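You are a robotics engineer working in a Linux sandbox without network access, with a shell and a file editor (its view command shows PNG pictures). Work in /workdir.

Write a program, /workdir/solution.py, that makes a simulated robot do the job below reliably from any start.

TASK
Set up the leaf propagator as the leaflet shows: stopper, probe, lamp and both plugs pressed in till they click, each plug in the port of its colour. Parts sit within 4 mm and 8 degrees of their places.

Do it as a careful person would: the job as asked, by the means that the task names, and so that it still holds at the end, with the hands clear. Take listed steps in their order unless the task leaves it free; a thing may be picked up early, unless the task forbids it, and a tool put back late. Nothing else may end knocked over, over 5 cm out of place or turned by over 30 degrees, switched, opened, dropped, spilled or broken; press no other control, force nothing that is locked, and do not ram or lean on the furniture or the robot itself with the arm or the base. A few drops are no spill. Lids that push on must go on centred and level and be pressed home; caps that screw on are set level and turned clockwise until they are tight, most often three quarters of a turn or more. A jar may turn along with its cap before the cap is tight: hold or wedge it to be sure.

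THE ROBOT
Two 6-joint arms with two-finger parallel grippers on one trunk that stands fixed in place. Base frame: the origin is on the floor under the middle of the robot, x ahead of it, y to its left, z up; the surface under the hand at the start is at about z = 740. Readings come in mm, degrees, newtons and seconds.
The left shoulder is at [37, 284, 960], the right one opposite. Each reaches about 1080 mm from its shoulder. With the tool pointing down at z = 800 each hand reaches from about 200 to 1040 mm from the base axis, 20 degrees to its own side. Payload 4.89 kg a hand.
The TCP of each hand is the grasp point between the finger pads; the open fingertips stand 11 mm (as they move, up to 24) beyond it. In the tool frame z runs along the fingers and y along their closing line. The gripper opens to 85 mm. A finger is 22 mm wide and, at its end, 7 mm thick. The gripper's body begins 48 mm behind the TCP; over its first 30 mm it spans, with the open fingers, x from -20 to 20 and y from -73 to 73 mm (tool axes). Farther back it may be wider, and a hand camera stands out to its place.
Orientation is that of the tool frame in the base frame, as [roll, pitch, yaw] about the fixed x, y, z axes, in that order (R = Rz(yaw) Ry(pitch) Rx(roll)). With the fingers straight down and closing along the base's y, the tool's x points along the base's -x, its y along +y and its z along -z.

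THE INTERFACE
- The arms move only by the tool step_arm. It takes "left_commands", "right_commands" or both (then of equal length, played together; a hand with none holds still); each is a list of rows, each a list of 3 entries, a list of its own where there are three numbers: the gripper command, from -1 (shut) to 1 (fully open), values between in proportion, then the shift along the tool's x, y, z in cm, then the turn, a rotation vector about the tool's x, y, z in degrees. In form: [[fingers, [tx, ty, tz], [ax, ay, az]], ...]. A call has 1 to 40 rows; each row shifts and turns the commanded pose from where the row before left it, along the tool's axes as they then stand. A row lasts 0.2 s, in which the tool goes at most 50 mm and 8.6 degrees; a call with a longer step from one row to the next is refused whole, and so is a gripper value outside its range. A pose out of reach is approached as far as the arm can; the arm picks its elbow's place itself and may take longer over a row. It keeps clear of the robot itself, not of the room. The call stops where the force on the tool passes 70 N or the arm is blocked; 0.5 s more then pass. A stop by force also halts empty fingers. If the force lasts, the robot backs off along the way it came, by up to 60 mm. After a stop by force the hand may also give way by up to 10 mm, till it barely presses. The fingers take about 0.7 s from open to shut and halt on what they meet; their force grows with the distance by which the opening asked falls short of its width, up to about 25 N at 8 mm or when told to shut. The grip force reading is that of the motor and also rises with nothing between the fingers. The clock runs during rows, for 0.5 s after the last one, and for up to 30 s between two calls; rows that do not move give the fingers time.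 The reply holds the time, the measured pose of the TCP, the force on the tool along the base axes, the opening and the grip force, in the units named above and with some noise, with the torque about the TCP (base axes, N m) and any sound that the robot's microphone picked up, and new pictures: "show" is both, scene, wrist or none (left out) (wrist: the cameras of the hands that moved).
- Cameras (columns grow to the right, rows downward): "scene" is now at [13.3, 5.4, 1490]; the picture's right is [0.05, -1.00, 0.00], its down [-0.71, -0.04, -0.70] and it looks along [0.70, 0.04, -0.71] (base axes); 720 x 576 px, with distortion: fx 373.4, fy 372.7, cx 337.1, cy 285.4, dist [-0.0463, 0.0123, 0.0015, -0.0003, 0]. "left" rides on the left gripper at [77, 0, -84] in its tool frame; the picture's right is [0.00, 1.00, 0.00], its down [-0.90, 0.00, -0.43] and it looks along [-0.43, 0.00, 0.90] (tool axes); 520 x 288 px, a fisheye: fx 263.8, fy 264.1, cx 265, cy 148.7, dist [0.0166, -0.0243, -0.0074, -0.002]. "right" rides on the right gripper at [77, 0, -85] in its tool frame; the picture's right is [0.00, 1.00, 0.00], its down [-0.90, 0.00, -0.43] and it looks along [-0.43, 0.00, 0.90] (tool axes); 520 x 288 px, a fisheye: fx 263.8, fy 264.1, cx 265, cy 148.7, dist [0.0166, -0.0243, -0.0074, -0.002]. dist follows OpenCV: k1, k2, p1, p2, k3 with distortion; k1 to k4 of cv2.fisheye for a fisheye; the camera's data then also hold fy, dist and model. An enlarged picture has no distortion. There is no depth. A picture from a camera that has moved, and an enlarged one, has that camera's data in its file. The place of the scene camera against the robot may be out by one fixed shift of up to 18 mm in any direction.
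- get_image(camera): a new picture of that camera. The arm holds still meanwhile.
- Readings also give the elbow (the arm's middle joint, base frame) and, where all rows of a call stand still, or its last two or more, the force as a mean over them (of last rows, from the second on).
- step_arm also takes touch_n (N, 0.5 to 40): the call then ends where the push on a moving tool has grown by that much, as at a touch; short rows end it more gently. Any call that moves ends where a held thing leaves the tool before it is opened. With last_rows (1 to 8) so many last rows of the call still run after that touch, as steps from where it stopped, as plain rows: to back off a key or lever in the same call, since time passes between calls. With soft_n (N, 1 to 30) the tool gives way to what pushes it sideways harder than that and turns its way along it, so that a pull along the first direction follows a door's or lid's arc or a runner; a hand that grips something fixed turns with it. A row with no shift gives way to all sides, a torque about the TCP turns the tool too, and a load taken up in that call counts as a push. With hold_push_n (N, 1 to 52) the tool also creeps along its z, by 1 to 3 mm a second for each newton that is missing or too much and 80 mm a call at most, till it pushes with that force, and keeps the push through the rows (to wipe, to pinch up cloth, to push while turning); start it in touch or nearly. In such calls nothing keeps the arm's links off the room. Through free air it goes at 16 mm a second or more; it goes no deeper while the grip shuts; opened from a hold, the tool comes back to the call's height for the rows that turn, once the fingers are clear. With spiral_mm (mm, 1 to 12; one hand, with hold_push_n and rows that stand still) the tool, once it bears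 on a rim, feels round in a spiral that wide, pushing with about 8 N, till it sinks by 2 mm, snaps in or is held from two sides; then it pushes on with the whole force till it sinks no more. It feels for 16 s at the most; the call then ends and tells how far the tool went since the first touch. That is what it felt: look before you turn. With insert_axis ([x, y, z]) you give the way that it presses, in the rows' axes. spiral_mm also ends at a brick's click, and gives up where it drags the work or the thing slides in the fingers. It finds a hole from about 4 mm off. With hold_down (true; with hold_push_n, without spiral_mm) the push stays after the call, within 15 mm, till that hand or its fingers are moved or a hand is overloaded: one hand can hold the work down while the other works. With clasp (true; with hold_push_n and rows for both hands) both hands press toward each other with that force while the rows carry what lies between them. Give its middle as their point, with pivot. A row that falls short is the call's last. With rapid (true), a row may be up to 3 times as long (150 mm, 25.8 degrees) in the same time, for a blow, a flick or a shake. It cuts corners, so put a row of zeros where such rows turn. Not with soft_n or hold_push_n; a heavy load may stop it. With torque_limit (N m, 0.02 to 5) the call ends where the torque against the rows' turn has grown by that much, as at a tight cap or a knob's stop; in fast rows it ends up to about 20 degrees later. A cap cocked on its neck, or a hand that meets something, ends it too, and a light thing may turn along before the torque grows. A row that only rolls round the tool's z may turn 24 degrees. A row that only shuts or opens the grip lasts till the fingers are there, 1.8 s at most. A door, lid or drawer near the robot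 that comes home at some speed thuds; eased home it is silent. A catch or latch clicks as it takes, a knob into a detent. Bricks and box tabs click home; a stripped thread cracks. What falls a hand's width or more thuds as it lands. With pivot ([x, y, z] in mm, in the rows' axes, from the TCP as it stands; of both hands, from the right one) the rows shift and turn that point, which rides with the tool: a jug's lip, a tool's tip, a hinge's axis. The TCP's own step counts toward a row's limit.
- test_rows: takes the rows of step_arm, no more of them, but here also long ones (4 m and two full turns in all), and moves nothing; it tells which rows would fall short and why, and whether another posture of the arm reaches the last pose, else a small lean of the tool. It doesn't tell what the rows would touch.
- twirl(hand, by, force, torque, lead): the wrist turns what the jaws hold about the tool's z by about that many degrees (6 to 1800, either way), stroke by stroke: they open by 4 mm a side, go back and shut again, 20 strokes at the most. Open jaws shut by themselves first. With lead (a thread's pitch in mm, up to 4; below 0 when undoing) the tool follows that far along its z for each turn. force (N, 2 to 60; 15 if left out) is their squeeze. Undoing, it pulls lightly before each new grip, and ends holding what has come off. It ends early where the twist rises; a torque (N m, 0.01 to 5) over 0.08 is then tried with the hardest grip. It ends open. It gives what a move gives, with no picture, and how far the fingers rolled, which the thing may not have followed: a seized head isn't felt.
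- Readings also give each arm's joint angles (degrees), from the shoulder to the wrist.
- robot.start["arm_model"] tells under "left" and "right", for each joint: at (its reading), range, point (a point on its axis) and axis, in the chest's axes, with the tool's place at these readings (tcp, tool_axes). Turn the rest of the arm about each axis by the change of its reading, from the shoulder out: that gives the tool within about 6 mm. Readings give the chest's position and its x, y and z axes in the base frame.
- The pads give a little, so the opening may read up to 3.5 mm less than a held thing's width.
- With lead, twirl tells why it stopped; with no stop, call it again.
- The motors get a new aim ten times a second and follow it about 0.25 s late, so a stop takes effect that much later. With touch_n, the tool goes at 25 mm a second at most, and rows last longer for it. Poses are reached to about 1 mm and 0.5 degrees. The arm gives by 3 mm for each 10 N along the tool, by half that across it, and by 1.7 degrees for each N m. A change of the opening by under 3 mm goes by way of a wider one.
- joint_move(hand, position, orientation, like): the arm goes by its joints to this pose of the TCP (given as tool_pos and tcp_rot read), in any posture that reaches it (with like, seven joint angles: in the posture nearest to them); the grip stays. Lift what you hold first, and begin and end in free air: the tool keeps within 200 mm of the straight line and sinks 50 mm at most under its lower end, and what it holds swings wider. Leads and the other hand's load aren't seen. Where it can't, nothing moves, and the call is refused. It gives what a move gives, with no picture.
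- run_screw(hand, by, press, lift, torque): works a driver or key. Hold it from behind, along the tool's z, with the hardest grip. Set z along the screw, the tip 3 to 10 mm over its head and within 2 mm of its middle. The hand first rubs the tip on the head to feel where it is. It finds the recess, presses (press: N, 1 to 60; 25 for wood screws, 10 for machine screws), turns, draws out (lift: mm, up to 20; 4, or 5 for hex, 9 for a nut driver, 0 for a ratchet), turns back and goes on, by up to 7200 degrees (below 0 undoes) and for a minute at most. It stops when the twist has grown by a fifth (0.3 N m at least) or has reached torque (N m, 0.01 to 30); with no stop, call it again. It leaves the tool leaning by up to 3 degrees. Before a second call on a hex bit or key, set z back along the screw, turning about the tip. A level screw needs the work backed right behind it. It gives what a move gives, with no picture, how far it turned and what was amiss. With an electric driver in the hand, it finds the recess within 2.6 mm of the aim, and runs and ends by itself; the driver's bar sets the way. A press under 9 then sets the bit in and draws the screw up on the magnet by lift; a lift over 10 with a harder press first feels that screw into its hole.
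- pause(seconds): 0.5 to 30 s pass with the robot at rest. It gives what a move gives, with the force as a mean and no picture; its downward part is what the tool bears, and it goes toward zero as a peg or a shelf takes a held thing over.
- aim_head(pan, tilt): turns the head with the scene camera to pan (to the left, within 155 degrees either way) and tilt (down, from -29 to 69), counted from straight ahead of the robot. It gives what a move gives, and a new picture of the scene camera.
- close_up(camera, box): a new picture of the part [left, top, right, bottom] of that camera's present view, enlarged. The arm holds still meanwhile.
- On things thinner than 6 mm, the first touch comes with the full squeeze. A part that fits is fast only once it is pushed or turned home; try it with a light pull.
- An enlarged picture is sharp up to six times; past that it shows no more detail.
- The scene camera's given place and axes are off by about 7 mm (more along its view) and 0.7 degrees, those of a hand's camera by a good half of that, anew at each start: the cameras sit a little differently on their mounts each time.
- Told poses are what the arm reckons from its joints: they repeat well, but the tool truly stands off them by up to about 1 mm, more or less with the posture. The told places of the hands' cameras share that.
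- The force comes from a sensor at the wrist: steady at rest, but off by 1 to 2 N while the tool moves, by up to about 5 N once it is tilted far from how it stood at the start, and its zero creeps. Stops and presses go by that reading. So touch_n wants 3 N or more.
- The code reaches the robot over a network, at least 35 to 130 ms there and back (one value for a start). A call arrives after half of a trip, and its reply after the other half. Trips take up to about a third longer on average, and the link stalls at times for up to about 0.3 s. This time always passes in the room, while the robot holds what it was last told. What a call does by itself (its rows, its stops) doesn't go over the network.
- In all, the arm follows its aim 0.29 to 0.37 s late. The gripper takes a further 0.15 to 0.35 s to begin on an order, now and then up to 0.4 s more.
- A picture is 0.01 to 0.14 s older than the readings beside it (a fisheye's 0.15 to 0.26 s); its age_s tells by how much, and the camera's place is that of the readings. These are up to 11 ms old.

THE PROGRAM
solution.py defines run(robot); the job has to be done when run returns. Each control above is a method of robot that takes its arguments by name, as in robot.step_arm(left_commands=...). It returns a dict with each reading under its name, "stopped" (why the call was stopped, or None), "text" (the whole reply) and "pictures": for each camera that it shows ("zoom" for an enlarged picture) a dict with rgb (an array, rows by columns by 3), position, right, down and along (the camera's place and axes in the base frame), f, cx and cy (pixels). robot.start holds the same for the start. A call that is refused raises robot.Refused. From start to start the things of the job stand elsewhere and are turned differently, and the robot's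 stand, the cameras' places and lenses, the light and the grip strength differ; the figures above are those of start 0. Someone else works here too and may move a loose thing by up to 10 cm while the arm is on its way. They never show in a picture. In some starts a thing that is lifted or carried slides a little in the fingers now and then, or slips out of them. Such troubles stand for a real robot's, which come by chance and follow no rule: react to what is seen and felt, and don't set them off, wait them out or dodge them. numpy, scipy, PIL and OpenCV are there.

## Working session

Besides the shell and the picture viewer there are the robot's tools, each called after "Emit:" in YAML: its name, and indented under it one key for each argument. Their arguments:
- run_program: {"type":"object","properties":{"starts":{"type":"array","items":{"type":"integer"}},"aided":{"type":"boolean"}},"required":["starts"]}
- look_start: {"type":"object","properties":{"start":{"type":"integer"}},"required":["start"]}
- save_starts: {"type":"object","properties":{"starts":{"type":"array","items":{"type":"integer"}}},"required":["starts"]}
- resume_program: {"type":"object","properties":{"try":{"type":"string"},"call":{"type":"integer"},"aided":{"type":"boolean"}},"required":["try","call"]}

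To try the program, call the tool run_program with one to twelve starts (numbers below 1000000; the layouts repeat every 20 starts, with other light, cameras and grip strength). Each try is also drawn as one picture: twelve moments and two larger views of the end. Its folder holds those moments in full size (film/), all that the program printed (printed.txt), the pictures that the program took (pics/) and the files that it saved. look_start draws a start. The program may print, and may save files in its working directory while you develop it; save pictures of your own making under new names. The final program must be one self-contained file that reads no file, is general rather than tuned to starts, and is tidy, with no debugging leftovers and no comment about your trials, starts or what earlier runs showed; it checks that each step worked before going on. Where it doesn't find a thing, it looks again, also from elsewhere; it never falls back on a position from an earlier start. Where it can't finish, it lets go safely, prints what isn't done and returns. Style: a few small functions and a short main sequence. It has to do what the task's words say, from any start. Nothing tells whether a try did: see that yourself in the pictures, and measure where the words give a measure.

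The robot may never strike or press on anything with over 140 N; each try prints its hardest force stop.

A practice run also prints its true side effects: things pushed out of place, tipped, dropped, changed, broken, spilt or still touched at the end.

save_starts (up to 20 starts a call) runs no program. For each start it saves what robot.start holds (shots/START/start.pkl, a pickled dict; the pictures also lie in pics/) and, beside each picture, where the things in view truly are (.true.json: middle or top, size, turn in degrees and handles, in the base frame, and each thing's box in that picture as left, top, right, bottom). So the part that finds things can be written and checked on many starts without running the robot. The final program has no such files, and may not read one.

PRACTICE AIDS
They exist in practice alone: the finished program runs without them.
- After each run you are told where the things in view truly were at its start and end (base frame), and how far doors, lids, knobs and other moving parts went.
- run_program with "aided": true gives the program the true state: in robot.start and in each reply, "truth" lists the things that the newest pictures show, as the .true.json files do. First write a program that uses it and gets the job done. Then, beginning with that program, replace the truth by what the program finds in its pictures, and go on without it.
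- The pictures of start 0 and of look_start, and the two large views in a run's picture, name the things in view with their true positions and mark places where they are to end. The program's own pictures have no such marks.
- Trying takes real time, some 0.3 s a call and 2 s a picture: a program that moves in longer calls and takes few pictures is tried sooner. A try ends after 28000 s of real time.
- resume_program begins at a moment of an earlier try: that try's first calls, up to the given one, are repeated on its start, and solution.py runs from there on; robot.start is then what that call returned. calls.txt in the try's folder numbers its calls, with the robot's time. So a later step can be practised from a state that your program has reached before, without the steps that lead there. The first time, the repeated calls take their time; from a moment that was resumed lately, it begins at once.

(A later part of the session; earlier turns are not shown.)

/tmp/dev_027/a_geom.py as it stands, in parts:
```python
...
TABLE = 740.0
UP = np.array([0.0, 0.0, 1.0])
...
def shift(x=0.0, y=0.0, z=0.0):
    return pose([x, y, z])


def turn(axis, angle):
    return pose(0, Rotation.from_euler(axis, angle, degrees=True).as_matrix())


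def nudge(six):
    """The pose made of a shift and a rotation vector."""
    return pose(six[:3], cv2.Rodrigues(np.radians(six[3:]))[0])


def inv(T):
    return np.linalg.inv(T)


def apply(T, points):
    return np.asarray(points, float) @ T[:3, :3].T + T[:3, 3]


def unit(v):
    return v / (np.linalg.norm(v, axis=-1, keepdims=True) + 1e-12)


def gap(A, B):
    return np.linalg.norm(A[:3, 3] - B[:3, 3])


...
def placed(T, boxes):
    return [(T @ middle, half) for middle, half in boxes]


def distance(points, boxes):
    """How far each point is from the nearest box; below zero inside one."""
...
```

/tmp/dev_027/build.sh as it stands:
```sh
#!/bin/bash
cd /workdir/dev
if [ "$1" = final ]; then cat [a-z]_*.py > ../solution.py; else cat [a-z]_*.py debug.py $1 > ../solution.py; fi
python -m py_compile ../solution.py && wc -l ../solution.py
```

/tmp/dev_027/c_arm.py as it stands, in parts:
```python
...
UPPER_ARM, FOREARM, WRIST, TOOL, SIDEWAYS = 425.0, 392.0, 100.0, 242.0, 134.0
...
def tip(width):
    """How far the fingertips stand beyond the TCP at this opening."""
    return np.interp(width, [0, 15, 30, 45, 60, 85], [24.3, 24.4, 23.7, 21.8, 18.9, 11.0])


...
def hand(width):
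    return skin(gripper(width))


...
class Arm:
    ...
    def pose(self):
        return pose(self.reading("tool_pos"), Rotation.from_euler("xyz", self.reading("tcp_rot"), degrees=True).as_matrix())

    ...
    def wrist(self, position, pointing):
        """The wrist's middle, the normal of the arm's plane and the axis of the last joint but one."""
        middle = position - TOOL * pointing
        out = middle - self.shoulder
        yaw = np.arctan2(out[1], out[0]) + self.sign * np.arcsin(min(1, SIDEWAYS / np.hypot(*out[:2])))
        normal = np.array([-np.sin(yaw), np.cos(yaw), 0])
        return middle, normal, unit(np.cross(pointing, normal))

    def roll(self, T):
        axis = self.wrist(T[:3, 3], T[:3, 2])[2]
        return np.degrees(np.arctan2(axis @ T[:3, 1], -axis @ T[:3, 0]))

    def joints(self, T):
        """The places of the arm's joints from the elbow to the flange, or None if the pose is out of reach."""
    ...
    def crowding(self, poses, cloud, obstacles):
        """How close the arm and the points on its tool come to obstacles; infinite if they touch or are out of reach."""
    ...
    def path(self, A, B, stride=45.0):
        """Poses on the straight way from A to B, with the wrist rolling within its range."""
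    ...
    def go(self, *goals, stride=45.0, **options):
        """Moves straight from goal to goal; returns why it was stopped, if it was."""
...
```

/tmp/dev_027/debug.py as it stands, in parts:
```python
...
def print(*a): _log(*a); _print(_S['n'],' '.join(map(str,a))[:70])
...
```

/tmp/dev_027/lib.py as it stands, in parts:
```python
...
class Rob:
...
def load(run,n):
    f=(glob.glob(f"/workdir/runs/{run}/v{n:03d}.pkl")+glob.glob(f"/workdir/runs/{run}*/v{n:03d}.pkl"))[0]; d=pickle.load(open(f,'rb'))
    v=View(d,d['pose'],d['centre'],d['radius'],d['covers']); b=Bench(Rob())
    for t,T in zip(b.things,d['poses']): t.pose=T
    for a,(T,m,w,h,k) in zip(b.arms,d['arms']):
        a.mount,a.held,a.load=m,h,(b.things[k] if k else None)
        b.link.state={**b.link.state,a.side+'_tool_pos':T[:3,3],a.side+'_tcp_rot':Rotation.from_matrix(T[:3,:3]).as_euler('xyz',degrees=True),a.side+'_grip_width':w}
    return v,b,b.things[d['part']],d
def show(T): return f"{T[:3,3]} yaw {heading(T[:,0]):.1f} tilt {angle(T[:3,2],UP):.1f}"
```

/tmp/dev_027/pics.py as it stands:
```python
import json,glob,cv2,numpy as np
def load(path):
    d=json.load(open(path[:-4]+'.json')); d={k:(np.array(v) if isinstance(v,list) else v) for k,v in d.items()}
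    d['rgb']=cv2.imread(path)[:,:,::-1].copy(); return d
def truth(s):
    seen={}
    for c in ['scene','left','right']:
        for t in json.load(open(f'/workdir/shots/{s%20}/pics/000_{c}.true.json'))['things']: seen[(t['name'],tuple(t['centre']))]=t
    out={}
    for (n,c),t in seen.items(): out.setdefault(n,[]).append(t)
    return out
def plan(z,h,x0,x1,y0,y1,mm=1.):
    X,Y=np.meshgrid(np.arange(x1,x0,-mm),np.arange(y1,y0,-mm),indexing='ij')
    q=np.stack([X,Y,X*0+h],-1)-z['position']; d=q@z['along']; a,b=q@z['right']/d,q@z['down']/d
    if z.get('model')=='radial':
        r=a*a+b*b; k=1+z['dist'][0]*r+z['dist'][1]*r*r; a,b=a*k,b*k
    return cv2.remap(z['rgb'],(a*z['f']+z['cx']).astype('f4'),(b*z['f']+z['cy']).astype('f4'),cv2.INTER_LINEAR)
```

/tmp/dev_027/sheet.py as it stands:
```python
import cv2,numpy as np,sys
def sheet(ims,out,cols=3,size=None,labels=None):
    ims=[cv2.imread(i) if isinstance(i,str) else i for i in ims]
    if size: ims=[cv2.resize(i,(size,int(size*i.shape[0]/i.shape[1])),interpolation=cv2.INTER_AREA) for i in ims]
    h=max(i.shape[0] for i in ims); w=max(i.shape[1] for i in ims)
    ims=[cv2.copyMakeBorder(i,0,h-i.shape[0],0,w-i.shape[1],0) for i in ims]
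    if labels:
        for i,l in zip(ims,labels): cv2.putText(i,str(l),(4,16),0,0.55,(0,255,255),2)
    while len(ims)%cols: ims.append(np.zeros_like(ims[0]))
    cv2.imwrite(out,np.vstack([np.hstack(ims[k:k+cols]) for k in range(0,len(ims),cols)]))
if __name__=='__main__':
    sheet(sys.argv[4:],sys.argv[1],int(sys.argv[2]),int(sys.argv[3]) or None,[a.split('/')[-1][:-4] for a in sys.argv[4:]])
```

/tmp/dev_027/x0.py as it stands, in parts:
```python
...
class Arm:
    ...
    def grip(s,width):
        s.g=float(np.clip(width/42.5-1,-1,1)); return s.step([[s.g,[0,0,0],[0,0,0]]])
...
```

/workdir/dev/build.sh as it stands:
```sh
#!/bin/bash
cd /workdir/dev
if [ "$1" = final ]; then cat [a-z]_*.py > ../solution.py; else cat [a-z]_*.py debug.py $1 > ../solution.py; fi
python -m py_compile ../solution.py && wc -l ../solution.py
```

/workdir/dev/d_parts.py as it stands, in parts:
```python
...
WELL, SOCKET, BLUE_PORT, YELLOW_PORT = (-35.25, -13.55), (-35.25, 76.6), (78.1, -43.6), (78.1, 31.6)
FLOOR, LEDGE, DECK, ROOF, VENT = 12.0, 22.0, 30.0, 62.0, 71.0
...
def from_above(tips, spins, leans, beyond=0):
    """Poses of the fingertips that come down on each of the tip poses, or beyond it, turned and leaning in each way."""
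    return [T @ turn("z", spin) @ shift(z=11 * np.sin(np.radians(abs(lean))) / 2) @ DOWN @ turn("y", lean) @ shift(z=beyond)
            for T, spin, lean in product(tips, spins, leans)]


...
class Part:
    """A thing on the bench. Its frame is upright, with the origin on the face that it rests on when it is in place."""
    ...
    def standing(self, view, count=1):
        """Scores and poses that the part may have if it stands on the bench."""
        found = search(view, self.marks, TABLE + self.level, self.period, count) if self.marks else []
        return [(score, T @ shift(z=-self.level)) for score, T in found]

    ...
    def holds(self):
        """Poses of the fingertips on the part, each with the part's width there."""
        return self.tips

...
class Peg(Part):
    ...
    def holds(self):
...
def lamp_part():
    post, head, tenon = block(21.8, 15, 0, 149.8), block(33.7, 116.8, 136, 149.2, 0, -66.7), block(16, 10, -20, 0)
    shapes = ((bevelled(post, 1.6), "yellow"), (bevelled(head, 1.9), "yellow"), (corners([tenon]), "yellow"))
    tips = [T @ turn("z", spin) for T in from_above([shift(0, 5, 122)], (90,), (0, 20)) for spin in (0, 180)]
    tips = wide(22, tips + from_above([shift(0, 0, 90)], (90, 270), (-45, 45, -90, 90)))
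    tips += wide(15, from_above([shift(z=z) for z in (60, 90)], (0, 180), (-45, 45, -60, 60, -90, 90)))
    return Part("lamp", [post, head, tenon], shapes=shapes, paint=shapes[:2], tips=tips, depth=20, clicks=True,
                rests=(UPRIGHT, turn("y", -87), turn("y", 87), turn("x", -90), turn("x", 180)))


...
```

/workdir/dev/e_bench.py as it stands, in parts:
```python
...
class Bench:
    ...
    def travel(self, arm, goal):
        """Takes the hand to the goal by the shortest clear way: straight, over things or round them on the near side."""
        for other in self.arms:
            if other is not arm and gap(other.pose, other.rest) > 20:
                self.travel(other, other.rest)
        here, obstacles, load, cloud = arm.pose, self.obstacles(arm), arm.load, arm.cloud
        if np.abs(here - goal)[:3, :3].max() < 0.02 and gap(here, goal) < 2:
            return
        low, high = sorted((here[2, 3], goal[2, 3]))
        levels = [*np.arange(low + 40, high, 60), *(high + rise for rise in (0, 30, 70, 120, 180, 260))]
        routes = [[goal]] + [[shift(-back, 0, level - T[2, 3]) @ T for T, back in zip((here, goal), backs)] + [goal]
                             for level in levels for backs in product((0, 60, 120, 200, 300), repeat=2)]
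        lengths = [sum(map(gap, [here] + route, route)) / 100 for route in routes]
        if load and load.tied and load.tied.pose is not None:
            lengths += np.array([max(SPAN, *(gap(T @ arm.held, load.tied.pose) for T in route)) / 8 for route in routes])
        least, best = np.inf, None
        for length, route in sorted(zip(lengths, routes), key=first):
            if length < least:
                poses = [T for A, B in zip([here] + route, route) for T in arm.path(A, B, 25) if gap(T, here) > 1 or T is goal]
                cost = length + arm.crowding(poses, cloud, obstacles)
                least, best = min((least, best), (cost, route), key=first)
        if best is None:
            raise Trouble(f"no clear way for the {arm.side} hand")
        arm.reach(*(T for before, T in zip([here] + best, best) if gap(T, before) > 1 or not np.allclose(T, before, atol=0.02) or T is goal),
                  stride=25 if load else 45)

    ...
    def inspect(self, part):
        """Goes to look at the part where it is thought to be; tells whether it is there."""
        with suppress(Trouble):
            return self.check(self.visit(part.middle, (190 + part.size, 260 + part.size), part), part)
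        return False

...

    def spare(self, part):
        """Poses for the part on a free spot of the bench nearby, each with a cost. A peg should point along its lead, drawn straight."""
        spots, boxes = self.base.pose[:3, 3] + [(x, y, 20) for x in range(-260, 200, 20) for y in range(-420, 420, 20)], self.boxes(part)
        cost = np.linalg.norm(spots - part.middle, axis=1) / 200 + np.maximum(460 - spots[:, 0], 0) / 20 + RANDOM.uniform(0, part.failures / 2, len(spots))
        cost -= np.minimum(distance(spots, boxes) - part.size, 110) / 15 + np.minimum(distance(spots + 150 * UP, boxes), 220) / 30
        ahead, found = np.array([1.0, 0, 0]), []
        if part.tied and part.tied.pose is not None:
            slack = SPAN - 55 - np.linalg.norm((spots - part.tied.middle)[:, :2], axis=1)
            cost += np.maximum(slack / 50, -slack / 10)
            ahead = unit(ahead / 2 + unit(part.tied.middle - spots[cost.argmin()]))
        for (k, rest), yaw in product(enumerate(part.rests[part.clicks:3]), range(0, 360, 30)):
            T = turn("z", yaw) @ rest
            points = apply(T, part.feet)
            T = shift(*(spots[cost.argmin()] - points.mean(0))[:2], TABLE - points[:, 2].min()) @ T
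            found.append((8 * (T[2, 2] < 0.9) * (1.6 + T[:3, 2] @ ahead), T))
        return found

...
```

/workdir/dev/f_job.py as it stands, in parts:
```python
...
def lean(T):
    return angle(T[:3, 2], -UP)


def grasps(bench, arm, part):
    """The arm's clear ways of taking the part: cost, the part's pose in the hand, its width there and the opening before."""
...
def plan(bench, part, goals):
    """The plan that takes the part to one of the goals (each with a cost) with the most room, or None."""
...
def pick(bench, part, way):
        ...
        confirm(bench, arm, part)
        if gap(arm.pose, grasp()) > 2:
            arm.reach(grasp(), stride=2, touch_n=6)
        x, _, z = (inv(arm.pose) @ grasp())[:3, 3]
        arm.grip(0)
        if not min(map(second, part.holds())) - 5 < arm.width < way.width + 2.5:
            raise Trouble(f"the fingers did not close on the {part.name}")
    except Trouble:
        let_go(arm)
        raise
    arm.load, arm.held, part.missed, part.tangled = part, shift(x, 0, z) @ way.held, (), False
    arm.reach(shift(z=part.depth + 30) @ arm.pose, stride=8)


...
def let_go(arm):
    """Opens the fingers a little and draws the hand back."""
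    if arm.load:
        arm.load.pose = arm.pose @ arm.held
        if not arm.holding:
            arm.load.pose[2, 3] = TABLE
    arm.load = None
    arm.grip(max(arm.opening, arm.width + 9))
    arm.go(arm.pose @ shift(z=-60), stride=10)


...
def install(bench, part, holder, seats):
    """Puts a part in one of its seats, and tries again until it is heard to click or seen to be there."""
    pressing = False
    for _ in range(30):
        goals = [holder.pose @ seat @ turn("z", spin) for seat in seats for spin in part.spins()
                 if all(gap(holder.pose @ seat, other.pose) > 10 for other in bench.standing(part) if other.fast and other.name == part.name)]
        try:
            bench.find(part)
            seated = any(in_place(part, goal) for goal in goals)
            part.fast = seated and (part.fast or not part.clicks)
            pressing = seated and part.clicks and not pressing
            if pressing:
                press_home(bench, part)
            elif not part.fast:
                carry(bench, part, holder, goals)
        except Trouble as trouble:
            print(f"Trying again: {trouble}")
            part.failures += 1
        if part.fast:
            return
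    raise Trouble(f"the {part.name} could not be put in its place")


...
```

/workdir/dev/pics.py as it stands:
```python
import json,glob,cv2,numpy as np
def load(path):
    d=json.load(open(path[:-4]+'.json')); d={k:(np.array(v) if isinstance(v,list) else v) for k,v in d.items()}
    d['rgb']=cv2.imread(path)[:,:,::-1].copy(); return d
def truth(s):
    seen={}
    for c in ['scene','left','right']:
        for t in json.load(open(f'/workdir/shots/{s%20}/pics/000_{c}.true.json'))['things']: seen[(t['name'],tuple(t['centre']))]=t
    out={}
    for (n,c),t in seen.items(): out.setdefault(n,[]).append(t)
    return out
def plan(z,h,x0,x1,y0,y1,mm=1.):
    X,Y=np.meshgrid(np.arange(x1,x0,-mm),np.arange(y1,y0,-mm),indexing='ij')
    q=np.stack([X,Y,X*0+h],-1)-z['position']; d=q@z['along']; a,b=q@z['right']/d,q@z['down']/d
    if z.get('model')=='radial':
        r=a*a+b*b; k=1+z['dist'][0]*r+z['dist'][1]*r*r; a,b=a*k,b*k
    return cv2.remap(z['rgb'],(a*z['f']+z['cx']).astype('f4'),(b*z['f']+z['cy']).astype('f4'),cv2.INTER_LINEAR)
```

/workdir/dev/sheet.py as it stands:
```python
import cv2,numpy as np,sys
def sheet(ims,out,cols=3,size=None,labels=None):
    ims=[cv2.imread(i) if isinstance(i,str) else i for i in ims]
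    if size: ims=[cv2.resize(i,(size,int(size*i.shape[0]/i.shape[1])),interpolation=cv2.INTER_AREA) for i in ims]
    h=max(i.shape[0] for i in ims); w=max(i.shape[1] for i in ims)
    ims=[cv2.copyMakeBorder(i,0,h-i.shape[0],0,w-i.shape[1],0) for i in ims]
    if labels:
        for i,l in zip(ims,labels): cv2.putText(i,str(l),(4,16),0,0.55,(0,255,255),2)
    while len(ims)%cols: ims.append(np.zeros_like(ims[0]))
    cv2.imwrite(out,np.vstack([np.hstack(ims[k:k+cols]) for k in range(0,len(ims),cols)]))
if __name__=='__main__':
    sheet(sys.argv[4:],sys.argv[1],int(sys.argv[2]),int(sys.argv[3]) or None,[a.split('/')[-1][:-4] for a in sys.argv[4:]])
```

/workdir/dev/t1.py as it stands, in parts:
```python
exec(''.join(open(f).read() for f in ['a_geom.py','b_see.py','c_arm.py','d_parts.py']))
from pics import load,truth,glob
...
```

View /tmp/a.png

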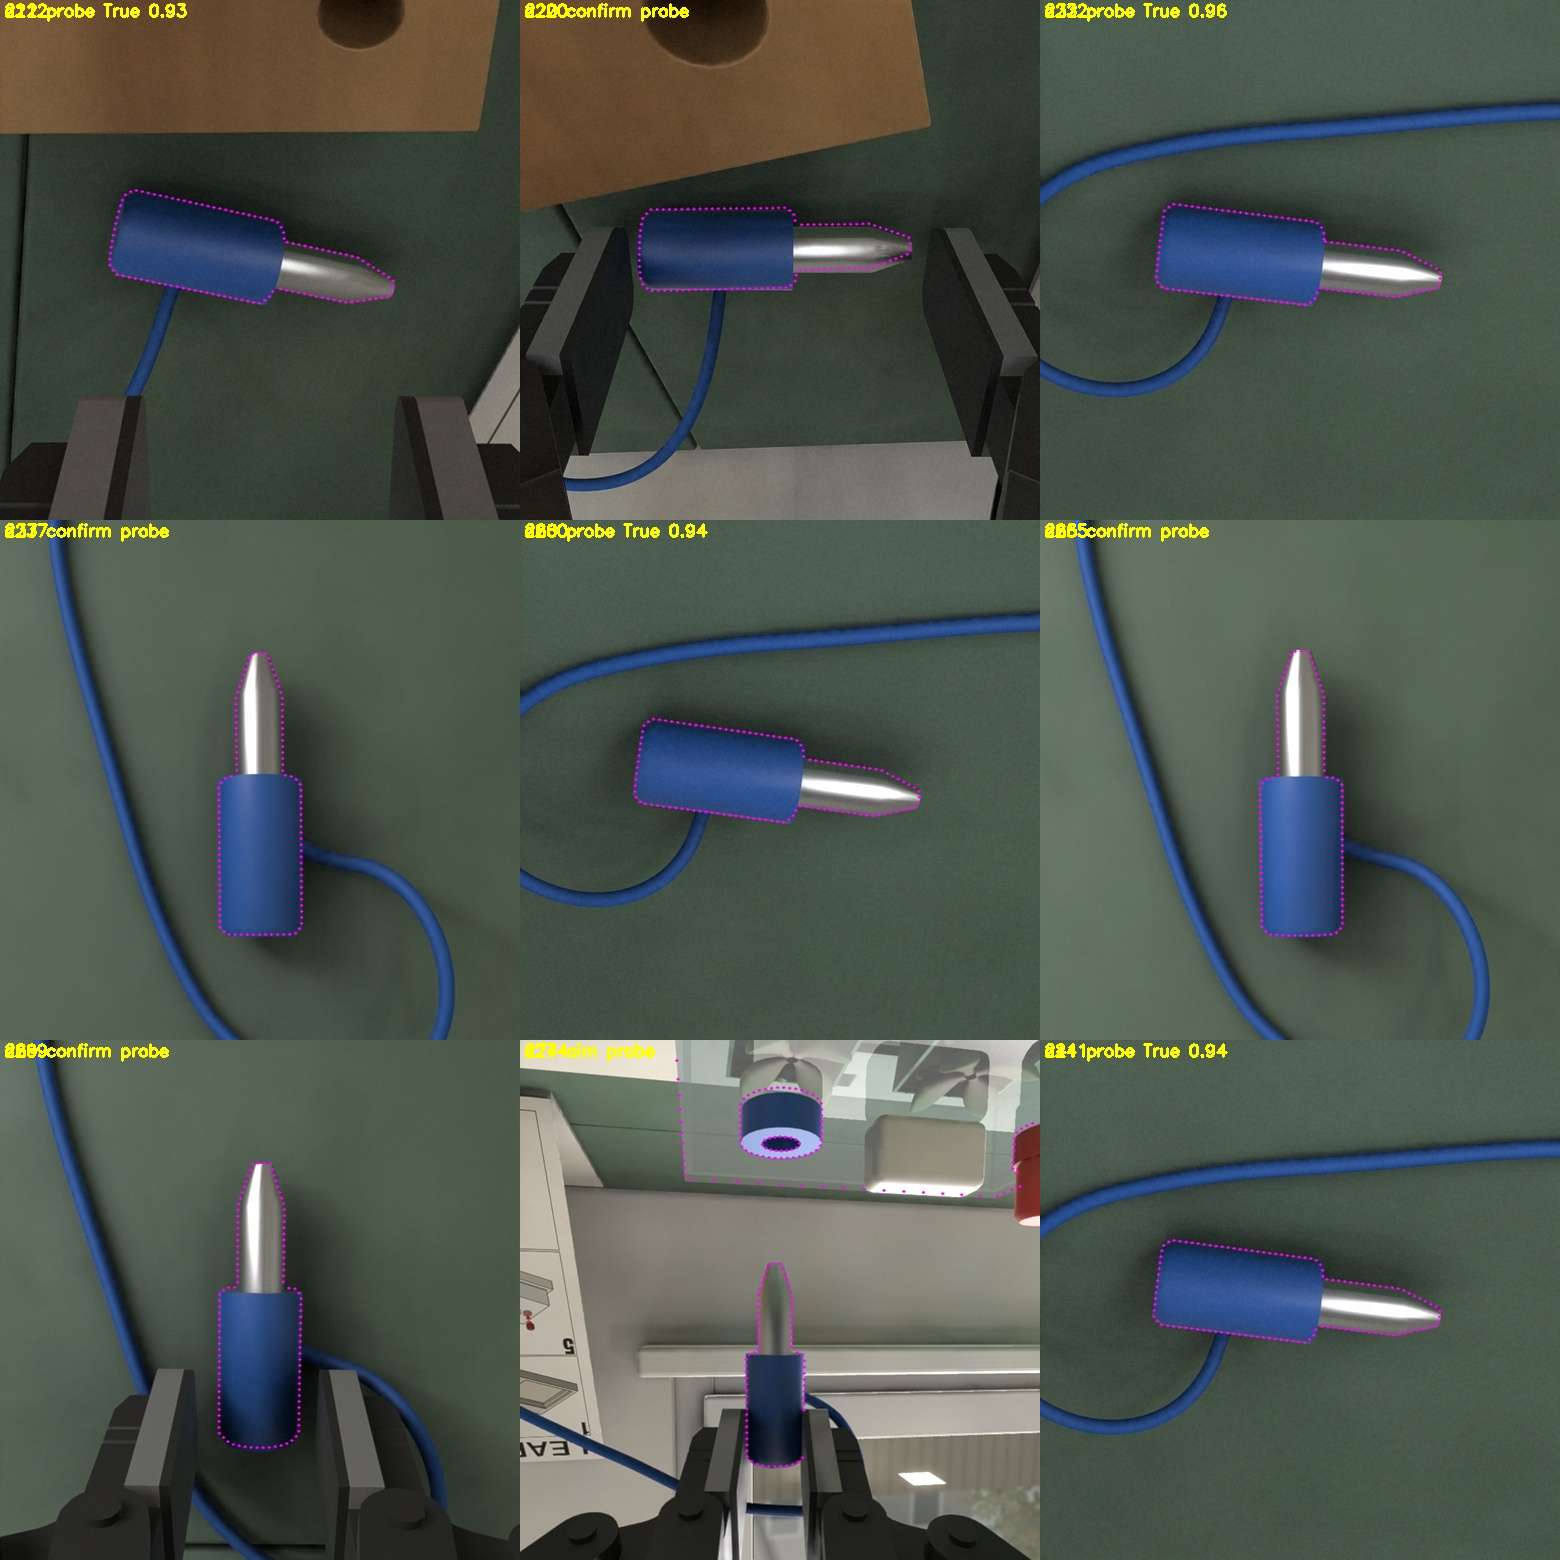

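```bash
cd /workdir/dev; export OMP_NUM_THREADS=1; rm -rf /tmp/dev_030; cp -r /workdir/dev /tmp/dev_030
python - <<'P'
import re
def sub(f,a,b,n=1):
    s=open(f).read(); assert s.count(a)>=1,(f,a); 
    if n==1: assert s.count(a)==1,(f,a,s.count(a))
    open(f,'w').write(s.replace(a,b))
sub('d_parts.py','''    return Part("lamp", [post''','''    tips = [(T, width) for T, width in tips
            if all(distance(apply(T @ shift(z=-tip(width) - back), hand(width + 20)), [head]).min() > 0 for back in range(0, 100, 10))]
    return Part("lamp", [post''')
sub('e_bench.py','''        here, obstacles, load, cloud = arm.pose, self.obstacles(arm), arm.load, arm.cloud
        if np.abs(here - goal)[:3, :3].max() < 0.02 and gap(here, goal) < 2:
            return
''','''        obstacles, load, cloud = self.obstacles(arm), arm.load, arm.cloud
        if np.abs(arm.pose - goal)[:3, :3].max() < 0.02 and gap(arm.pose, goal) < 2:
            return
        if arm.crowding([arm.pose], cloud, obstacles) == np.inf:
            exits = (T for far in (10, 30, 60, 100) for T in (arm.pose @ shift(z=-far), shift(z=far) @ arm.pose))
            arm.go(next((T for T in exits if arm.crowding([T], cloud, obstacles) < np.inf), arm.pose), stride=10, touch_n=8)
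        here = arm.pose
''')
sub('e_bench.py','''                  stride=25 if load else 45)''','''                  stride=25 if load else 45, **{"touch_n": 14} if load and load.tied else {})''')
sub('f_job.py','let_go(arm)','let_go(bench, arm)',0)
sub('f_job.py','''    """Opens the fingers a little and draws the hand back."""
    if arm.load:
        arm.load.pose = arm.pose @ arm.held
        if not arm.holding:
            arm.load.pose[2, 3] = TABLE
    arm.load = None
    arm.grip(max(arm.opening, arm.width + 9))
    arm.go(arm.pose @ shift(z=-60), stride=10)
''','''    """Opens the fingers a little and draws the hand back. If a lead may lie on the fingers, it points them down to shed it."""
    part = arm.load
    if part:
        part.pose = arm.pose @ arm.held
        if not arm.holding:
            part.pose[2, 3] = TABLE
    arm.load = None
    arm.grip(max(arm.opening, arm.width + 9))
    here, obstacles, ways = arm.pose, bench.obstacles(arm), [(1000, [arm.pose @ shift(z=-60)])]
    if part in bench.pegs and part.tied and lean(here) > 30:
        plumb = nudge(np.r_[0, 0, 0, lean(here) * unit(np.cross(UP, here[:3, 2]))])[:3, :3] @ here[:3, :3]
        for back, rise in product((25, 40, 60), (10, 30, 60)):
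            A = here @ shift(z=-back)
            B = pose(A[:3, 3] + rise * UP, plumb)
            ways.append(((back + rise) / 10 + arm.crowding(arm.path(A, B), arm.cloud, obstacles), [A, B, shift(z=40) @ B]))
    arm.go(*min(ways, key=first)[1], stride=20 if ways[1:] else 10)
''')
sub('f_job.py','''            part.failures += 1
''','''            part.failures += 1
            if part.failures % 4 == 3:
                bench.follow_base()
''')
sub('e_bench.py','''    def spare(self, part):''','''    def follow_base(self):
        """Looks whether the base has moved, and with it all that has been put on it."""
        before = self.base.pose
        if not self.inspect(self.base) or gap(self.base.pose, before) < 4:
            self.base.pose = before
        for thing in self.things:
            if thing.fast:
                thing.pose = self.base.pose @ inv(before) @ thing.pose

    def spare(self, part):''')
P
cat > t16.py <<'P'
from lib import *
l=lamp_part(); print(len(l.tips)); 
for T,w in l.tips: print(w,T[:3,3],T[:3,2],T[:3,0])
v,b,part,d=load('030_start156',256)
for arm in b.arms:
    for c,h,w,o in sorted(grasps(b,arm,part),key=first)[:8]:
        T=part.pose@inv(h); print(arm.side,round(c,1),w,o,T[:3,3],T[:3,2],T[:3,0])
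g=b.base.pose@shift(*SOCKET,DECK)
r=plan(b,part,[(0,g)]); T=part.pose@inv(r.held); print(r.arm.side,r.width,r.opening,T[:3,3],T[:3,2],T[:3,0])
for t in b.things: print(t.name, None if t.pose is None else show(t.pose))
P
python t16.py
```

```text
34
22 [  0.   5. 122.] [ 0.  0. -1.] [-0. -1.  0.]
22 [  0.   5. 122.] [ 0.  0. -1.] [0. 1. 0.]
22 [  0.     5.   123.88] [-0.   -0.34 -0.94] [-0.   -0.94  0.34]
22 [  0.     5.   123.88] [-0.   -0.34 -0.94] [ 0.    0.94 -0.34]
22 [ 0.    0.   93.89] [-0.   -0.71 -0.71] [-0.   -0.71  0.71]
22 [ 0.   0.  95.5] [ 0.  1. -0.] [-0. -0. -1.]
22 [ 0.   0.  95.5] [-0. -1. -0.] [-0. -0.  1.]
22 [ 0.    0.   93.89] [-0.   -0.71 -0.71] [ 0.    0.71 -0.71]
22 [ 0.   0.  95.5] [-0. -1. -0.] [ 0.  0. -1.]
22 [ 0.   0.  95.5] [ 0.  1. -0.] [0. 0. 1.]
15 [ 0.    0.   63.89] [ 0.71  0.   -0.71] [-0.71  0.   -0.71]
15 [ 0.    0.   63.89] [-0.71  0.   -0.71] [-0.71  0.    0.71]
15 [ 0.    0.   64.76] [ 0.87  0.   -0.5 ] [-0.5   0.   -0.87]
15 [ 0.    0.   64.76] [-0.87  0.   -0.5 ] [-0.5   0.    0.87]
15 [ 0.   0.  65.5] [ 1.  0. -0.] [-0.  0. -1.]
15 [ 0.   0.  65.5] [-1.  0. -0.] [-0.  0.  1.]
15 [ 0.    0.   63.89] [-0.71  0.   -0.71] [ 0.71 -0.   -0.71]
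15 [ 0.    0.   63.89] [ 0.71 -0.   -0.71] [ 0.71 -0.    0.71]
15 [ 0.    0.   64.76] [-0.87  0.   -0.5 ] [ 0.5  -0.   -0.87]
15 [ 0.    0.   64.76] [ 0.87 -0.   -0.5 ] [ 0.5  -0.    0.87]
15 [ 0.   0.  65.5] [-1.  0. -0.] [ 0. -0. -1.]
15 [ 0.   0.  65.5] [ 1. -0. -0.] [ 0. -0.  1.]
15 [ 0.    0.   93.89] [ 0.71  0.   -0.71] [-0.71  0.   -0.71]
15 [ 0.    0.   93.89] [-0.71  0.   -0.71] [-0.71  0.    0.71]
15 [ 0.    0.   94.76] [ 0.87  0.   -0.5 ] [-0.5   0.   -0.87]
15 [ 0.    0.   94.76] [-0.87  0.   -0.5 ] [-0.5   0.    0.87]
15 [ 0.   0.  95.5] [ 1.  0. -0.] [-0.  0. -1.]
15 [ 0.   0.  95.5] [-1.  0. -0.] [-0.  0.  1.]
15 [ 0.    0.   93.89] [-0.71  0.   -0.71] [ 0.71 -0.   -0.71]
15 [ 0.    0.   93.89] [ 0.71 -0.   -0.71] [ 0.71 -0.    0.71]
15 [ 0.    0.   94.76] [-0.87  0.   -0.5 ] [ 0.5  -0.   -0.87]
15 [ 0.    0.   94.76] [ 0.87 -0.   -0.5 ] [ 0.5  -0.    0.87]
15 [ 0.   0.  95.5] [-1.  0. -0.] [ 0. -0. -1.]
15 [ 0.   0.  95.5] [ 1. -0. -0.] [ 0. -0.  1.]
right 4.8 22 42 [ 839.71 -267.05  918.  ] [ 0.04 -0.   -1.  ] [-1.    0.09 -0.04]
right 6.5 15 35 [ 837.56 -249.59  882.88] [-0.04 -0.71 -0.71] [-0.09 -0.7   0.71]
right 6.5 15 35 [ 838.66 -249.73  852.9 ] [-0.04 -0.71 -0.71] [-0.09 -0.7   0.71]
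right 6.6 15 35 [ 837.56 -249.59  882.88] [-0.04 -0.71 -0.71] [ 0.09  0.7  -0.71]
right 6.6 15 35 [ 838.66 -249.73  852.9 ] [-0.04 -0.71 -0.71] [ 0.09  0.7  -0.71]
right 9.5 22 29 [ 839.71 -267.05  918.  ] [ 0.04 -0.   -1.  ] [-1.    0.09 -0.04]
right 11.1 15 22 [ 837.56 -249.59  882.88] [-0.04 -0.71 -0.71] [-0.09 -0.7   0.71]
right 11.1 15 22 [ 838.66 -249.73  852.9 ] [-0.04 -0.71 -0.71] [-0.09 -0.7   0.71]Traceback (most recent call last):
  File "/workdir/dev/t16.py", line 9, in <module>
    r=plan(b,part,[(0,g)]); T=part.pose@inv(r.held); print(r.arm.side,r.width,r.opening,T[:3,3],T[:3,2],T[:3,0])
                                            ^^^^^^
AttributeError: 'NoneType' object has no attribute 'held'
```

```bash
cd /workdir/dev; export OMP_NUM_THREADS=1; cat > t16.py <<'P'
from lib import *
v,b,part,d=load('030_start156',256)
for t in b.things: print(t.name, None if t.pose is None else show(t.pose))
g=b.base.pose@shift(*SOCKET,DECK)
for arm in b.arms:
    for tips,w in part.holds():
        h=inv(tips@shift(z=-tip(w)))
        out=[]
        for P in (part.pose,g):
            T=P@inv(h); J=arm.joints(T)
            if lean(T)>62: out.append('lean'); continue
            if J is None: out.append('reach'); continue
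            spine=np.linspace(J[:-1],J[1:],5).reshape(-1,3); r=[]
            for t in b.standing(part):
                bx=placed(t.pose,t.boxes); a=(distance(spine,bx)-np.resize([72,70,70,60],len(spine))).min(); c=distance(apply(T,hand(w+9)),bx).min()
                if min(a,c)<10: r.append(f'{t.name} arm {a:.0f} hand {c:.0f}')
            out.append(r)
        if 'lean' not in out: print(arm.side,w,tips[2,3].round(),T[:3,2],T[:3,0],out)
P
python t16.py; grep "plan lamp" ../runs/*start16/log.txt ../runs/*start16/printed.txt | head
```

```text
base [749.57 -14.35 740.08] yaw -89.9 tilt 0.0
parts block [ 819.97 -378.9   740.31] yaw -95.3 tilt 0.3
leaflet [ 941.35 -395.26  740.49] yaw -90.3 tilt 0.4
wall [ 623.19 -634.19  739.95] yaw -179.7 tilt 0.0
grid [736.94  20.51 752.34] yaw 89.9 tilt 0.2
dome [736.5   20.02 762.24] yaw -90.0 tilt 0.6
lamp [ 840.08 -267.31  771.84] yaw -95.1 tilt 2.1
cell [767.11  52.2  753.24] yaw 90.0 tilt 0.4
cell [706.27  51.81 753.32] yaw 89.6 tilt 0.4
cell [767.76 -11.61 753.09] yaw 179.3 tilt 0.3
cell [706.53 -10.12 752.5 ] yaw -0.2 tilt 0.3
stopper [735.2   60.72 831.54] yaw 90.4 tilt 0.4
yellow plug [ 811.26 -335.48  772.78] yaw 171.5 tilt 0.6
blue plug [ 869.5  -172.04  753.15] yaw -145.7 tilt 32.9
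probe [736.42 -20.7  831.79] yaw -50.4 tilt 0.9
left 22 122.0 [-0. -0. -1.] [-1. -0.  0.] ['reach', []]
left 22 122.0 [-0. -0. -1.] [ 1.  0. -0.] ['reach', []]
left 22 124.0 [-0.34 -0.   -0.94] [-0.94 -0.    0.34] ['reach', 'reach']
left 22 124.0 [-0.34 -0.   -0.94] [ 0.94  0.   -0.34] ['reach', 'reach']
left 22 94.0 [-0.71 -0.   -0.71] [-0.71 -0.    0.71] ['reach', 'reach']
left 22 94.0 [-0.71 -0.   -0.71] [ 0.71  0.   -0.71] ['reach', 'reach']
left 15 64.0 [ 0.   -0.71 -0.71] [-0.    0.71 -0.71] ['reach', ['dome arm 79 hand 6']]
left 15 64.0 [-0.    0.71 -0.71] [-0.    0.71  0.71] ['reach', 'reach']
left 15 65.0 [ 0.   -0.87 -0.5 ] [-0.    0.5  -0.87] ['reach', ['dome arm 65 hand 6']]
left 15 65.0 [-0.    0.87 -0.5 ] [-0.    0.5   0.87] ['reach', 'reach']
left 15 64.0 [-0.    0.71 -0.71] [ 0.   -0.71 -0.71] ['reach', 'reach']
left 15 64.0 [ 0.   -0.71 -0.71] [ 0.   -0.71  0.71] ['reach', ['dome arm 79 hand 6']]
left 15 65.0 [-0.    0.87 -0.5 ] [ 0.   -0.5  -0.87] ['reach', 'reach']
left 15 65.0 [ 0.   -0.87 -0.5 ] [ 0.   -0.5   0.87] ['reach', ['dome arm 65 hand 6']]
left 15 94.0 [ 0.   -0.71 -0.71] [-0.    0.71 -0.71] ['reach', []]
left 15 94.0 [-0.    0.71 -0.71] [-0.    0.71  0.71] ['reach', 'reach']
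left 15 95.0 [ 0.   -0.87 -0.5 ] [-0.    0.5  -0.87] ['reach', []]
left 15 95.0 [-0.    0.87 -0.5 ] [-0.    0.5   0.87] ['reach', 'reach']
left 15 94.0 [-0.    0.71 -0.71] [ 0.   -0.71 -0.71] ['reach', 'reach']
left 15 94.0 [ 0.   -0.71 -0.71] [ 0.   -0.71  0.71] ['reach', []]
left 15 95.0 [-0.    0.87 -0.5 ] [ 0.   -0.5  -0.87] ['reach', 'reach']
left 15 95.0 [ 0.   -0.87 -0.5 ] [ 0.   -0.5   0.87] ['reach', []]
right 22 122.0 [-0. -0. -1.] [-1. -0.  0.] [[], []]
right 22 122.0 [-0. -0. -1.] [ 1.  0. -0.] ['reach', []]
right 22 124.0 [-0.34 -0.   -0.94] [-0.94 -0.    0.34] [[], 'reach']
right 22 124.0 [-0.34 -0.   -0.94] [ 0.94  0.   -0.34] ['reach', 'reach']
right 22 94.0 [-0.71 -0.   -0.71] [-0.71 -0.    0.71] ['reach', 'reach']
right 22 94.0 [-0.71 -0.   -0.71] [ 0.71  0.   -0.71] ['reach', 'reach']
right 15 64.0 [ 0.   -0.71 -0.71] [-0.    0.71 -0.71] [[], 'reach']
right 15 64.0 [-0.    0.71 -0.71] [-0.    0.71  0.71] [[], ['dome arm 79 hand 6']]
right 15 65.0 [ 0.   -0.87 -0.5 ] [-0.    0.5  -0.87] [[], 'reach']
right 15 65.0 [-0.    0.87 -0.5 ] [-0.    0.5   0.87] [['wall arm -25 hand 205'], ['dome arm 63 hand 6']]
right 15 64.0 [-0.    0.71 -0.71] [ 0.   -0.71 -0.71] [[], ['dome arm 79 hand 6']]
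right 15 64.0 [ 0.   -0.71 -0.71] [ 0.   -0.71  0.71] [[], 'reach']
right 15 65.0 [-0.    0.87 -0.5 ] [ 0.   -0.5  -0.87] [['wall arm -25 hand 195'], ['dome arm 63 hand 6']]
right 15 65.0 [ 0.   -0.87 -0.5 ] [ 0.   -0.5   0.87] [[], 'reach']
right 15 94.0 [ 0.   -0.71 -0.71] [-0.    0.71 -0.71] [[], 'reach']
right 15 94.0 [-0.    0.71 -0.71] [-0.    0.71  0.71] [[], []]
right 15 95.0 [ 0.   -0.87 -0.5 ] [-0.    0.5  -0.87] [[], 'reach']
right 15 95.0 [-0.    0.87 -0.5 ] [-0.    0.5   0.87] [['wall arm -25 hand 205'], []]
right 15 94.0 [-0.    0.71 -0.71] [ 0.   -0.71 -0.71] [[], []]
right 15 94.0 [ 0.   -0.71 -0.71] [ 0.   -0.71  0.71] [[], 'reach']
right 15 95.0 [-0.    0.87 -0.5 ] [ 0.   -0.5  -0.87] [['wall arm -25 hand 195'], []]
right 15 95.0 [ 0.   -0.87 -0.5 ] [ 0.   -0.5   0.87] [[], 'reach']grep: ../runs/*start16/log.txt: No such file or directory
```

```bash
cd /workdir/dev; export OMP_NUM_THREADS=1; cat t10.py; sed -i 's/(0, 180), (-45, 45, -60, 60, -90, 90)))/(0, 180), (-28, 28, -36, 36, -45, 45, -60, 60, -90, 90)))/' d_parts.py; cat > t16.py <<'P'
from lib import *
l=lamp_part()
print(sorted({(w,round(T[2,3]),round(lean(T))) for T,w in l.tips}))
fs=sorted(glob.glob('/workdir/runs/*/s*_lamp.pkl')); seen={}
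for f in fs: seen[int(f.split('start')[1].split('/')[0])%20]=f
for k,f in sorted(seen.items()):
    d=pickle.load(open(f,'rb')); b=Bench(Rob())
    for t,T in zip(b.things,d['poses']): t.pose=T
    if b.lamp.pose is None: continue
    g=b.base.pose@shift(*SOCKET,DECK); r=plan(b,b.lamp,[(0,g)])
    def L(arm,T):
        m,n,a=arm.wrist(T[:3,3],T[:3,2]); return round(np.linalg.norm(m-WRIST*a+arm.sign*SIDEWAYS*n-arm.shoulder))
    h=inv(l.tips[0][0]@shift(z=-tip(22)))
    print(k,b.base.pose[:2,3],b.lamp.pose[:2,3],'top reach',L(b.arms[1],shift(z=50)@g@inv(h)),L(b.arms[1],shift(z=80)@b.lamp.pose@inv(h)),end=' ')
    if r: T=g@inv(r.held); print(r.arm.side,r.width,r.opening,T[:3,2],T[:3,0])
    else: print(None)
P
python t16.py
```

```text
from lib import *
def lying(t,p):
    tilt=t['tilt']; T=turn('z',t['yaw']+90)@turn('y',-tilt) if tilt>30 else turn('z',t['yaw']-90)
    return pose(t['centre'])@T@shift(z=-(p.length-p.depth)/2)
def layout(s):
    b=Bench(Rob(s)); tr=pics.truth(s)
    for t,T in zip(b.things,pickle.load(open(f'/tmp/lay{s}.pkl','rb'))): t.pose=T
    for part,holder,seats in steps(b)[:7]: part.pose=holder.pose@seats[b.cells.index(part) if part in b.cells else 0]
    for p,n in ((b.probe,'blue probe'),(b.blue_plug,'blue plug'),(b.yellow_plug,'yellow plug')): p.pose=lying(tr[n][0],p) if n in tr else None
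    for a in b.arms: b.link.state={**b.link.state,a.side+'_tool_pos':a.rest[:3,3],a.side+'_tcp_rot':[180,0,180]}
    return b
def say(part,r):
    if not r: return 'None'
    g=part.pose@inv(r.held); e=r.goal@inv(r.held)
    return f'{r.arm.side} lean {lean(g):.0f}>{lean(e):.0f} w {r.width}/{r.opening} side {np.degrees(np.arcsin(g[2,1])):.0f}'
if __name__=='__main__':
  for s in map(int,sys.argv[1:]):
    b=layout(s); p=b.probe; goals=[(0,b.dome.pose@shift(40,0,VENT)@turn('z',k)) for k in p.spins()]
    r=plan(b,p,goals); w=b.furniture[2].pose
    print(s,p.middle.round(),f'pin {heading(-p.pose[:,2]):.0f} tilt {angle(p.pose[:3,2],UP):.0f} wall {apply(inv(w),p.middle)[1]:.0f}','DIRECT' if r else 'relay',say(p,r or plan(b,p,b.spare(p))),flush=True)
[(15, 63, 28), (15, 63, 36), (15, 64, 45), (15, 65, 60), (15, 66, 90), (15, 94, 45), (15, 95, 60), (15, 96, 90), (22, 94, 45), (22, 96, 90), (22, 122, 0), (22, 124, 20)]
0 [748.06 -14.55] [ 732.61 -201.28] top reach 816 648 right 15 35 [-0.    0.71 -0.71] [-0.    0.71  0.71]
1 [648.11 -14.62] [ 682.48 -253.93] top reach 734 591 right 22 42 [ 0. -0. -1.] [-1. -0. -0.]
2 [598.94  34.89] [ 651.7  -212.85] top reach 723 575 right 22 42 [-0. -0. -1.] [-1. -0.  0.]
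3 [648.31 -65.39] [ 769.9  -259.38] top reach 708 667 right 22 42 [-0.  0. -1.] [-1.  0.  0.]
4 [598.44  35.1 ] [ 712.15 -133.88] top reach 723 653 right 22 42 [-0.  0. -1.] [-1. -0.  0.]
5 [648.56 -15.03] [ 770.02 -247.57] top reach 734 670 right 22 42 [-0. -0. -1.] [-1.  0.  0.]
6 [648.24 -64.7 ] [ 740.37 -258.36] top reach 709 640 right 22 42 [-0.  0. -1.] [-1. -0.  0.]
7 [598.32  35.92] [ 716.17 -174.47] top reach 724 642 right 22 42 [-0.  0. -1.] [-1. -0.  0.]
8 [648.54 -63.63] [ 711.51 -296.77] top reach 710 607 right 22 42 [-0.  0. -1.] [-1. -0.  0.]
9 [648.34 -14.94] [ 687.43 -184.96] top reach 734 613 right 22 42 [ 0. -0. -1.] [-1. -0. -0.]
10 [648.81  35.84] [ 685.99 -161.94] top reach 762 618 right 22 42 [-0. -0. -1.] [-1. -0.  0.]
11 [698.69  35.3 ] [ 742.25 -184.68] top reach 801 664 right 22 42 [-0. -0. -1.] [-1. -0.  0.]
12 [ 748.96 -114.76] [ 848.   -276.41] top reach 772 735 right 22 42 [ 0.  0. -1.] [-1. -0. -0.]
13 [598.63  35.18] [ 731.11 -151.91] top reach 723 662 right 22 42 [-0.  0. -1.] [-1. -0.  0.]
14 [698.35  35.22] [ 780.12 -123.92] top reach 800 710 right 22 42 [-0. -0. -1.] [-1. -0.  0.]
15 [598.91  35.36] [ 678.75 -220.41] top reach 723 596 right 22 42 [-0.  0. -1.] [-1. -0.  0.]
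16 [749.57 -14.35] [ 840.08 -267.31] top reach 817 729 right 15 35 [-0.    0.47 -0.88] [ 0.   -0.88 -0.47]
17 [698.43  34.97] [ 757.24 -160.33] top reach 800 678 right 22 42 [-0. -0. -1.] [-1. -0.  0.]
18 [648.15 -15.33] [ 715.69 -242.54] top reach 733 623 right 22 42 [-0. -0. -1.] [-1.  0.  0.]
19 [649.05 -15.08] [ 704.97 -195.39] top reach 734 625 right 22 42 [-0. -0. -1.] [-1. -0.  0.]
```

```bash
cd /workdir/dev; export OMP_NUM_THREADS=1; sed -i 's/\[head\]).min() > 0 for back/[head]).min() > 1.5 for back/' d_parts.py; python t16.py | awk 'NR==1 || NR==2 || NR==18 || NR==3'; cat > t17.py <<'P'
from lib import *
v,b,part,d=load('030_start159',274)
arm=b.arms[0]
T=shift(z=-60)@arm.pose; T[:3,3]=[614,-22.9,864]
b.link.state={**b.link.state,'left_tool_pos':T[:3,3]}
def go(*g,**k):
    for G in g: print(G[:3,3],G[:3,2],G[:3,0],arm.roll(G))
arm.go=go; arm.grip=lambda o: b.link.state.update(left_grip_width=24.4)
let_go(b,arm)
P
python t17.py; ./build.sh
```

```text
[(15, 63, 36), (15, 64, 45), (15, 65, 60), (15, 66, 90), (15, 95, 60), (15, 96, 90), (22, 94, 45), (22, 96, 90), (22, 122, 0), (22, 124, 20)]
0 [748.06 -14.55] [ 732.61 -201.28] top reach 816 648 right 15 35 [-0.    0.59 -0.81] [-0.    0.81  0.59]
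1 [648.11 -14.62] [ 682.48 -253.93] top reach 734 591 right 22 42 [ 0. -0. -1.] [-1. -0. -0.]
16 [749.57 -14.35] [ 840.08 -267.31] top reach 817 729 None
[576.91 -29.3  877.55] [ 0.93  0.16 -0.34] [-0.33 -0.06 -0.94] -26.076637276660488
[576.91 -29.3  887.55] [ 0.  0. -1.] [-0.99 -0.17 -0.  ] -39.57036595009243
[576.91 -29.3  927.55] [ 0.  0. -1.] [-0.99 -0.17 -0.  ] -39.57036595009243
1522 ../solution.py
```

```bash
cd /workdir/dev; export OMP_NUM_THREADS=1; python - <<'P'
s=open('d_parts.py').read()
a='''    tips = [T @ turn("z", spin) for T in from_above([shift(0, 5, 122)], (90,), (0, 20)) for spin in (0, 180)]
'''
b='''    tips = from_above([shift(0, 5, 122)], (90,), (0, 20)) + from_above([shift(0, 7.5, 123)], (90,), (-7,))
    tips += [T @ turn("z", 180) for T in tips]
'''
assert a in s; s=s.replace(a,b).replace('[head]).min() > 1.5 for back','[head]).min() > 0.5 for back').replace('(-28, 28, -36, 36, -45','(-36, 36, -45')
open('d_parts.py','w').write(s)
P
python t16.py; ./build.sh
```

```text
[(15, 63, 36), (15, 64, 45), (15, 65, 60), (15, 66, 90), (15, 94, 45), (15, 95, 60), (15, 96, 90), (22, 94, 45), (22, 96, 90), (22, 122, 0), (22, 124, 7), (22, 124, 20)]
0 [748.06 -14.55] [ 732.61 -201.28] top reach 816 648 right 22 42 [ 0.12  0.   -0.99] [-0.99 -0.   -0.12]
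1 [648.11 -14.62] [ 682.48 -253.93] top reach 734 591 right 22 42 [ 0. -0. -1.] [-1. -0. -0.]
2 [598.94  34.89] [ 651.7  -212.85] top reach 723 575 right 22 42 [-0. -0. -1.] [-1. -0.  0.]
3 [648.31 -65.39] [ 769.9  -259.38] top reach 708 667 right 22 42 [-0.  0. -1.] [-1.  0.  0.]
4 [598.44  35.1 ] [ 712.15 -133.88] top reach 723 653 right 22 42 [-0.  0. -1.] [-1. -0.  0.]
5 [648.56 -15.03] [ 770.02 -247.57] top reach 734 670 right 22 42 [-0. -0. -1.] [-1.  0.  0.]
6 [648.24 -64.7 ] [ 740.37 -258.36] top reach 709 640 right 22 42 [-0.  0. -1.] [-1. -0.  0.]
7 [598.32  35.92] [ 716.17 -174.47] top reach 724 642 right 22 42 [-0.  0. -1.] [-1. -0.  0.]
8 [648.54 -63.63] [ 711.51 -296.77] top reach 710 607 right 22 42 [-0.  0. -1.] [-1. -0.  0.]
9 [648.34 -14.94] [ 687.43 -184.96] top reach 734 613 right 22 42 [ 0. -0. -1.] [-1. -0. -0.]
10 [648.81  35.84] [ 685.99 -161.94] top reach 762 618 right 22 42 [-0. -0. -1.] [-1. -0.  0.]
11 [698.69  35.3 ] [ 742.25 -184.68] top reach 801 664 right 22 42 [-0. -0. -1.] [-1. -0.  0.]
12 [ 748.96 -114.76] [ 848.   -276.41] top reach 772 735 right 22 42 [ 0.  0. -1.] [-1. -0. -0.]
13 [598.63  35.18] [ 731.11 -151.91] top reach 723 662 right 22 42 [-0.  0. -1.] [-1. -0.  0.]
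14 [698.35  35.22] [ 780.12 -123.92] top reach 800 710 right 22 42 [-0. -0. -1.] [-1. -0.  0.]
15 [598.91  35.36] [ 678.75 -220.41] top reach 723 596 right 22 42 [-0.  0. -1.] [-1. -0.  0.]
16 [749.57 -14.35] [ 840.08 -267.31] top reach 817 729 right 22 42 [ 0.12  0.   -0.99] [-0.99 -0.   -0.12]
17 [698.43  34.97] [ 757.24 -160.33] top reach 800 678 right 22 42 [-0. -0. -1.] [-1. -0.  0.]
18 [648.15 -15.33] [ 715.69 -242.54] top reach 733 623 right 22 42 [-0. -0. -1.] [-1.  0.  0.]
19 [649.05 -15.08] [ 704.97 -195.39] top reach 734 625 right 22 42 [-0. -0. -1.] [-1. -0.  0.]
1523 ../solution.py
```

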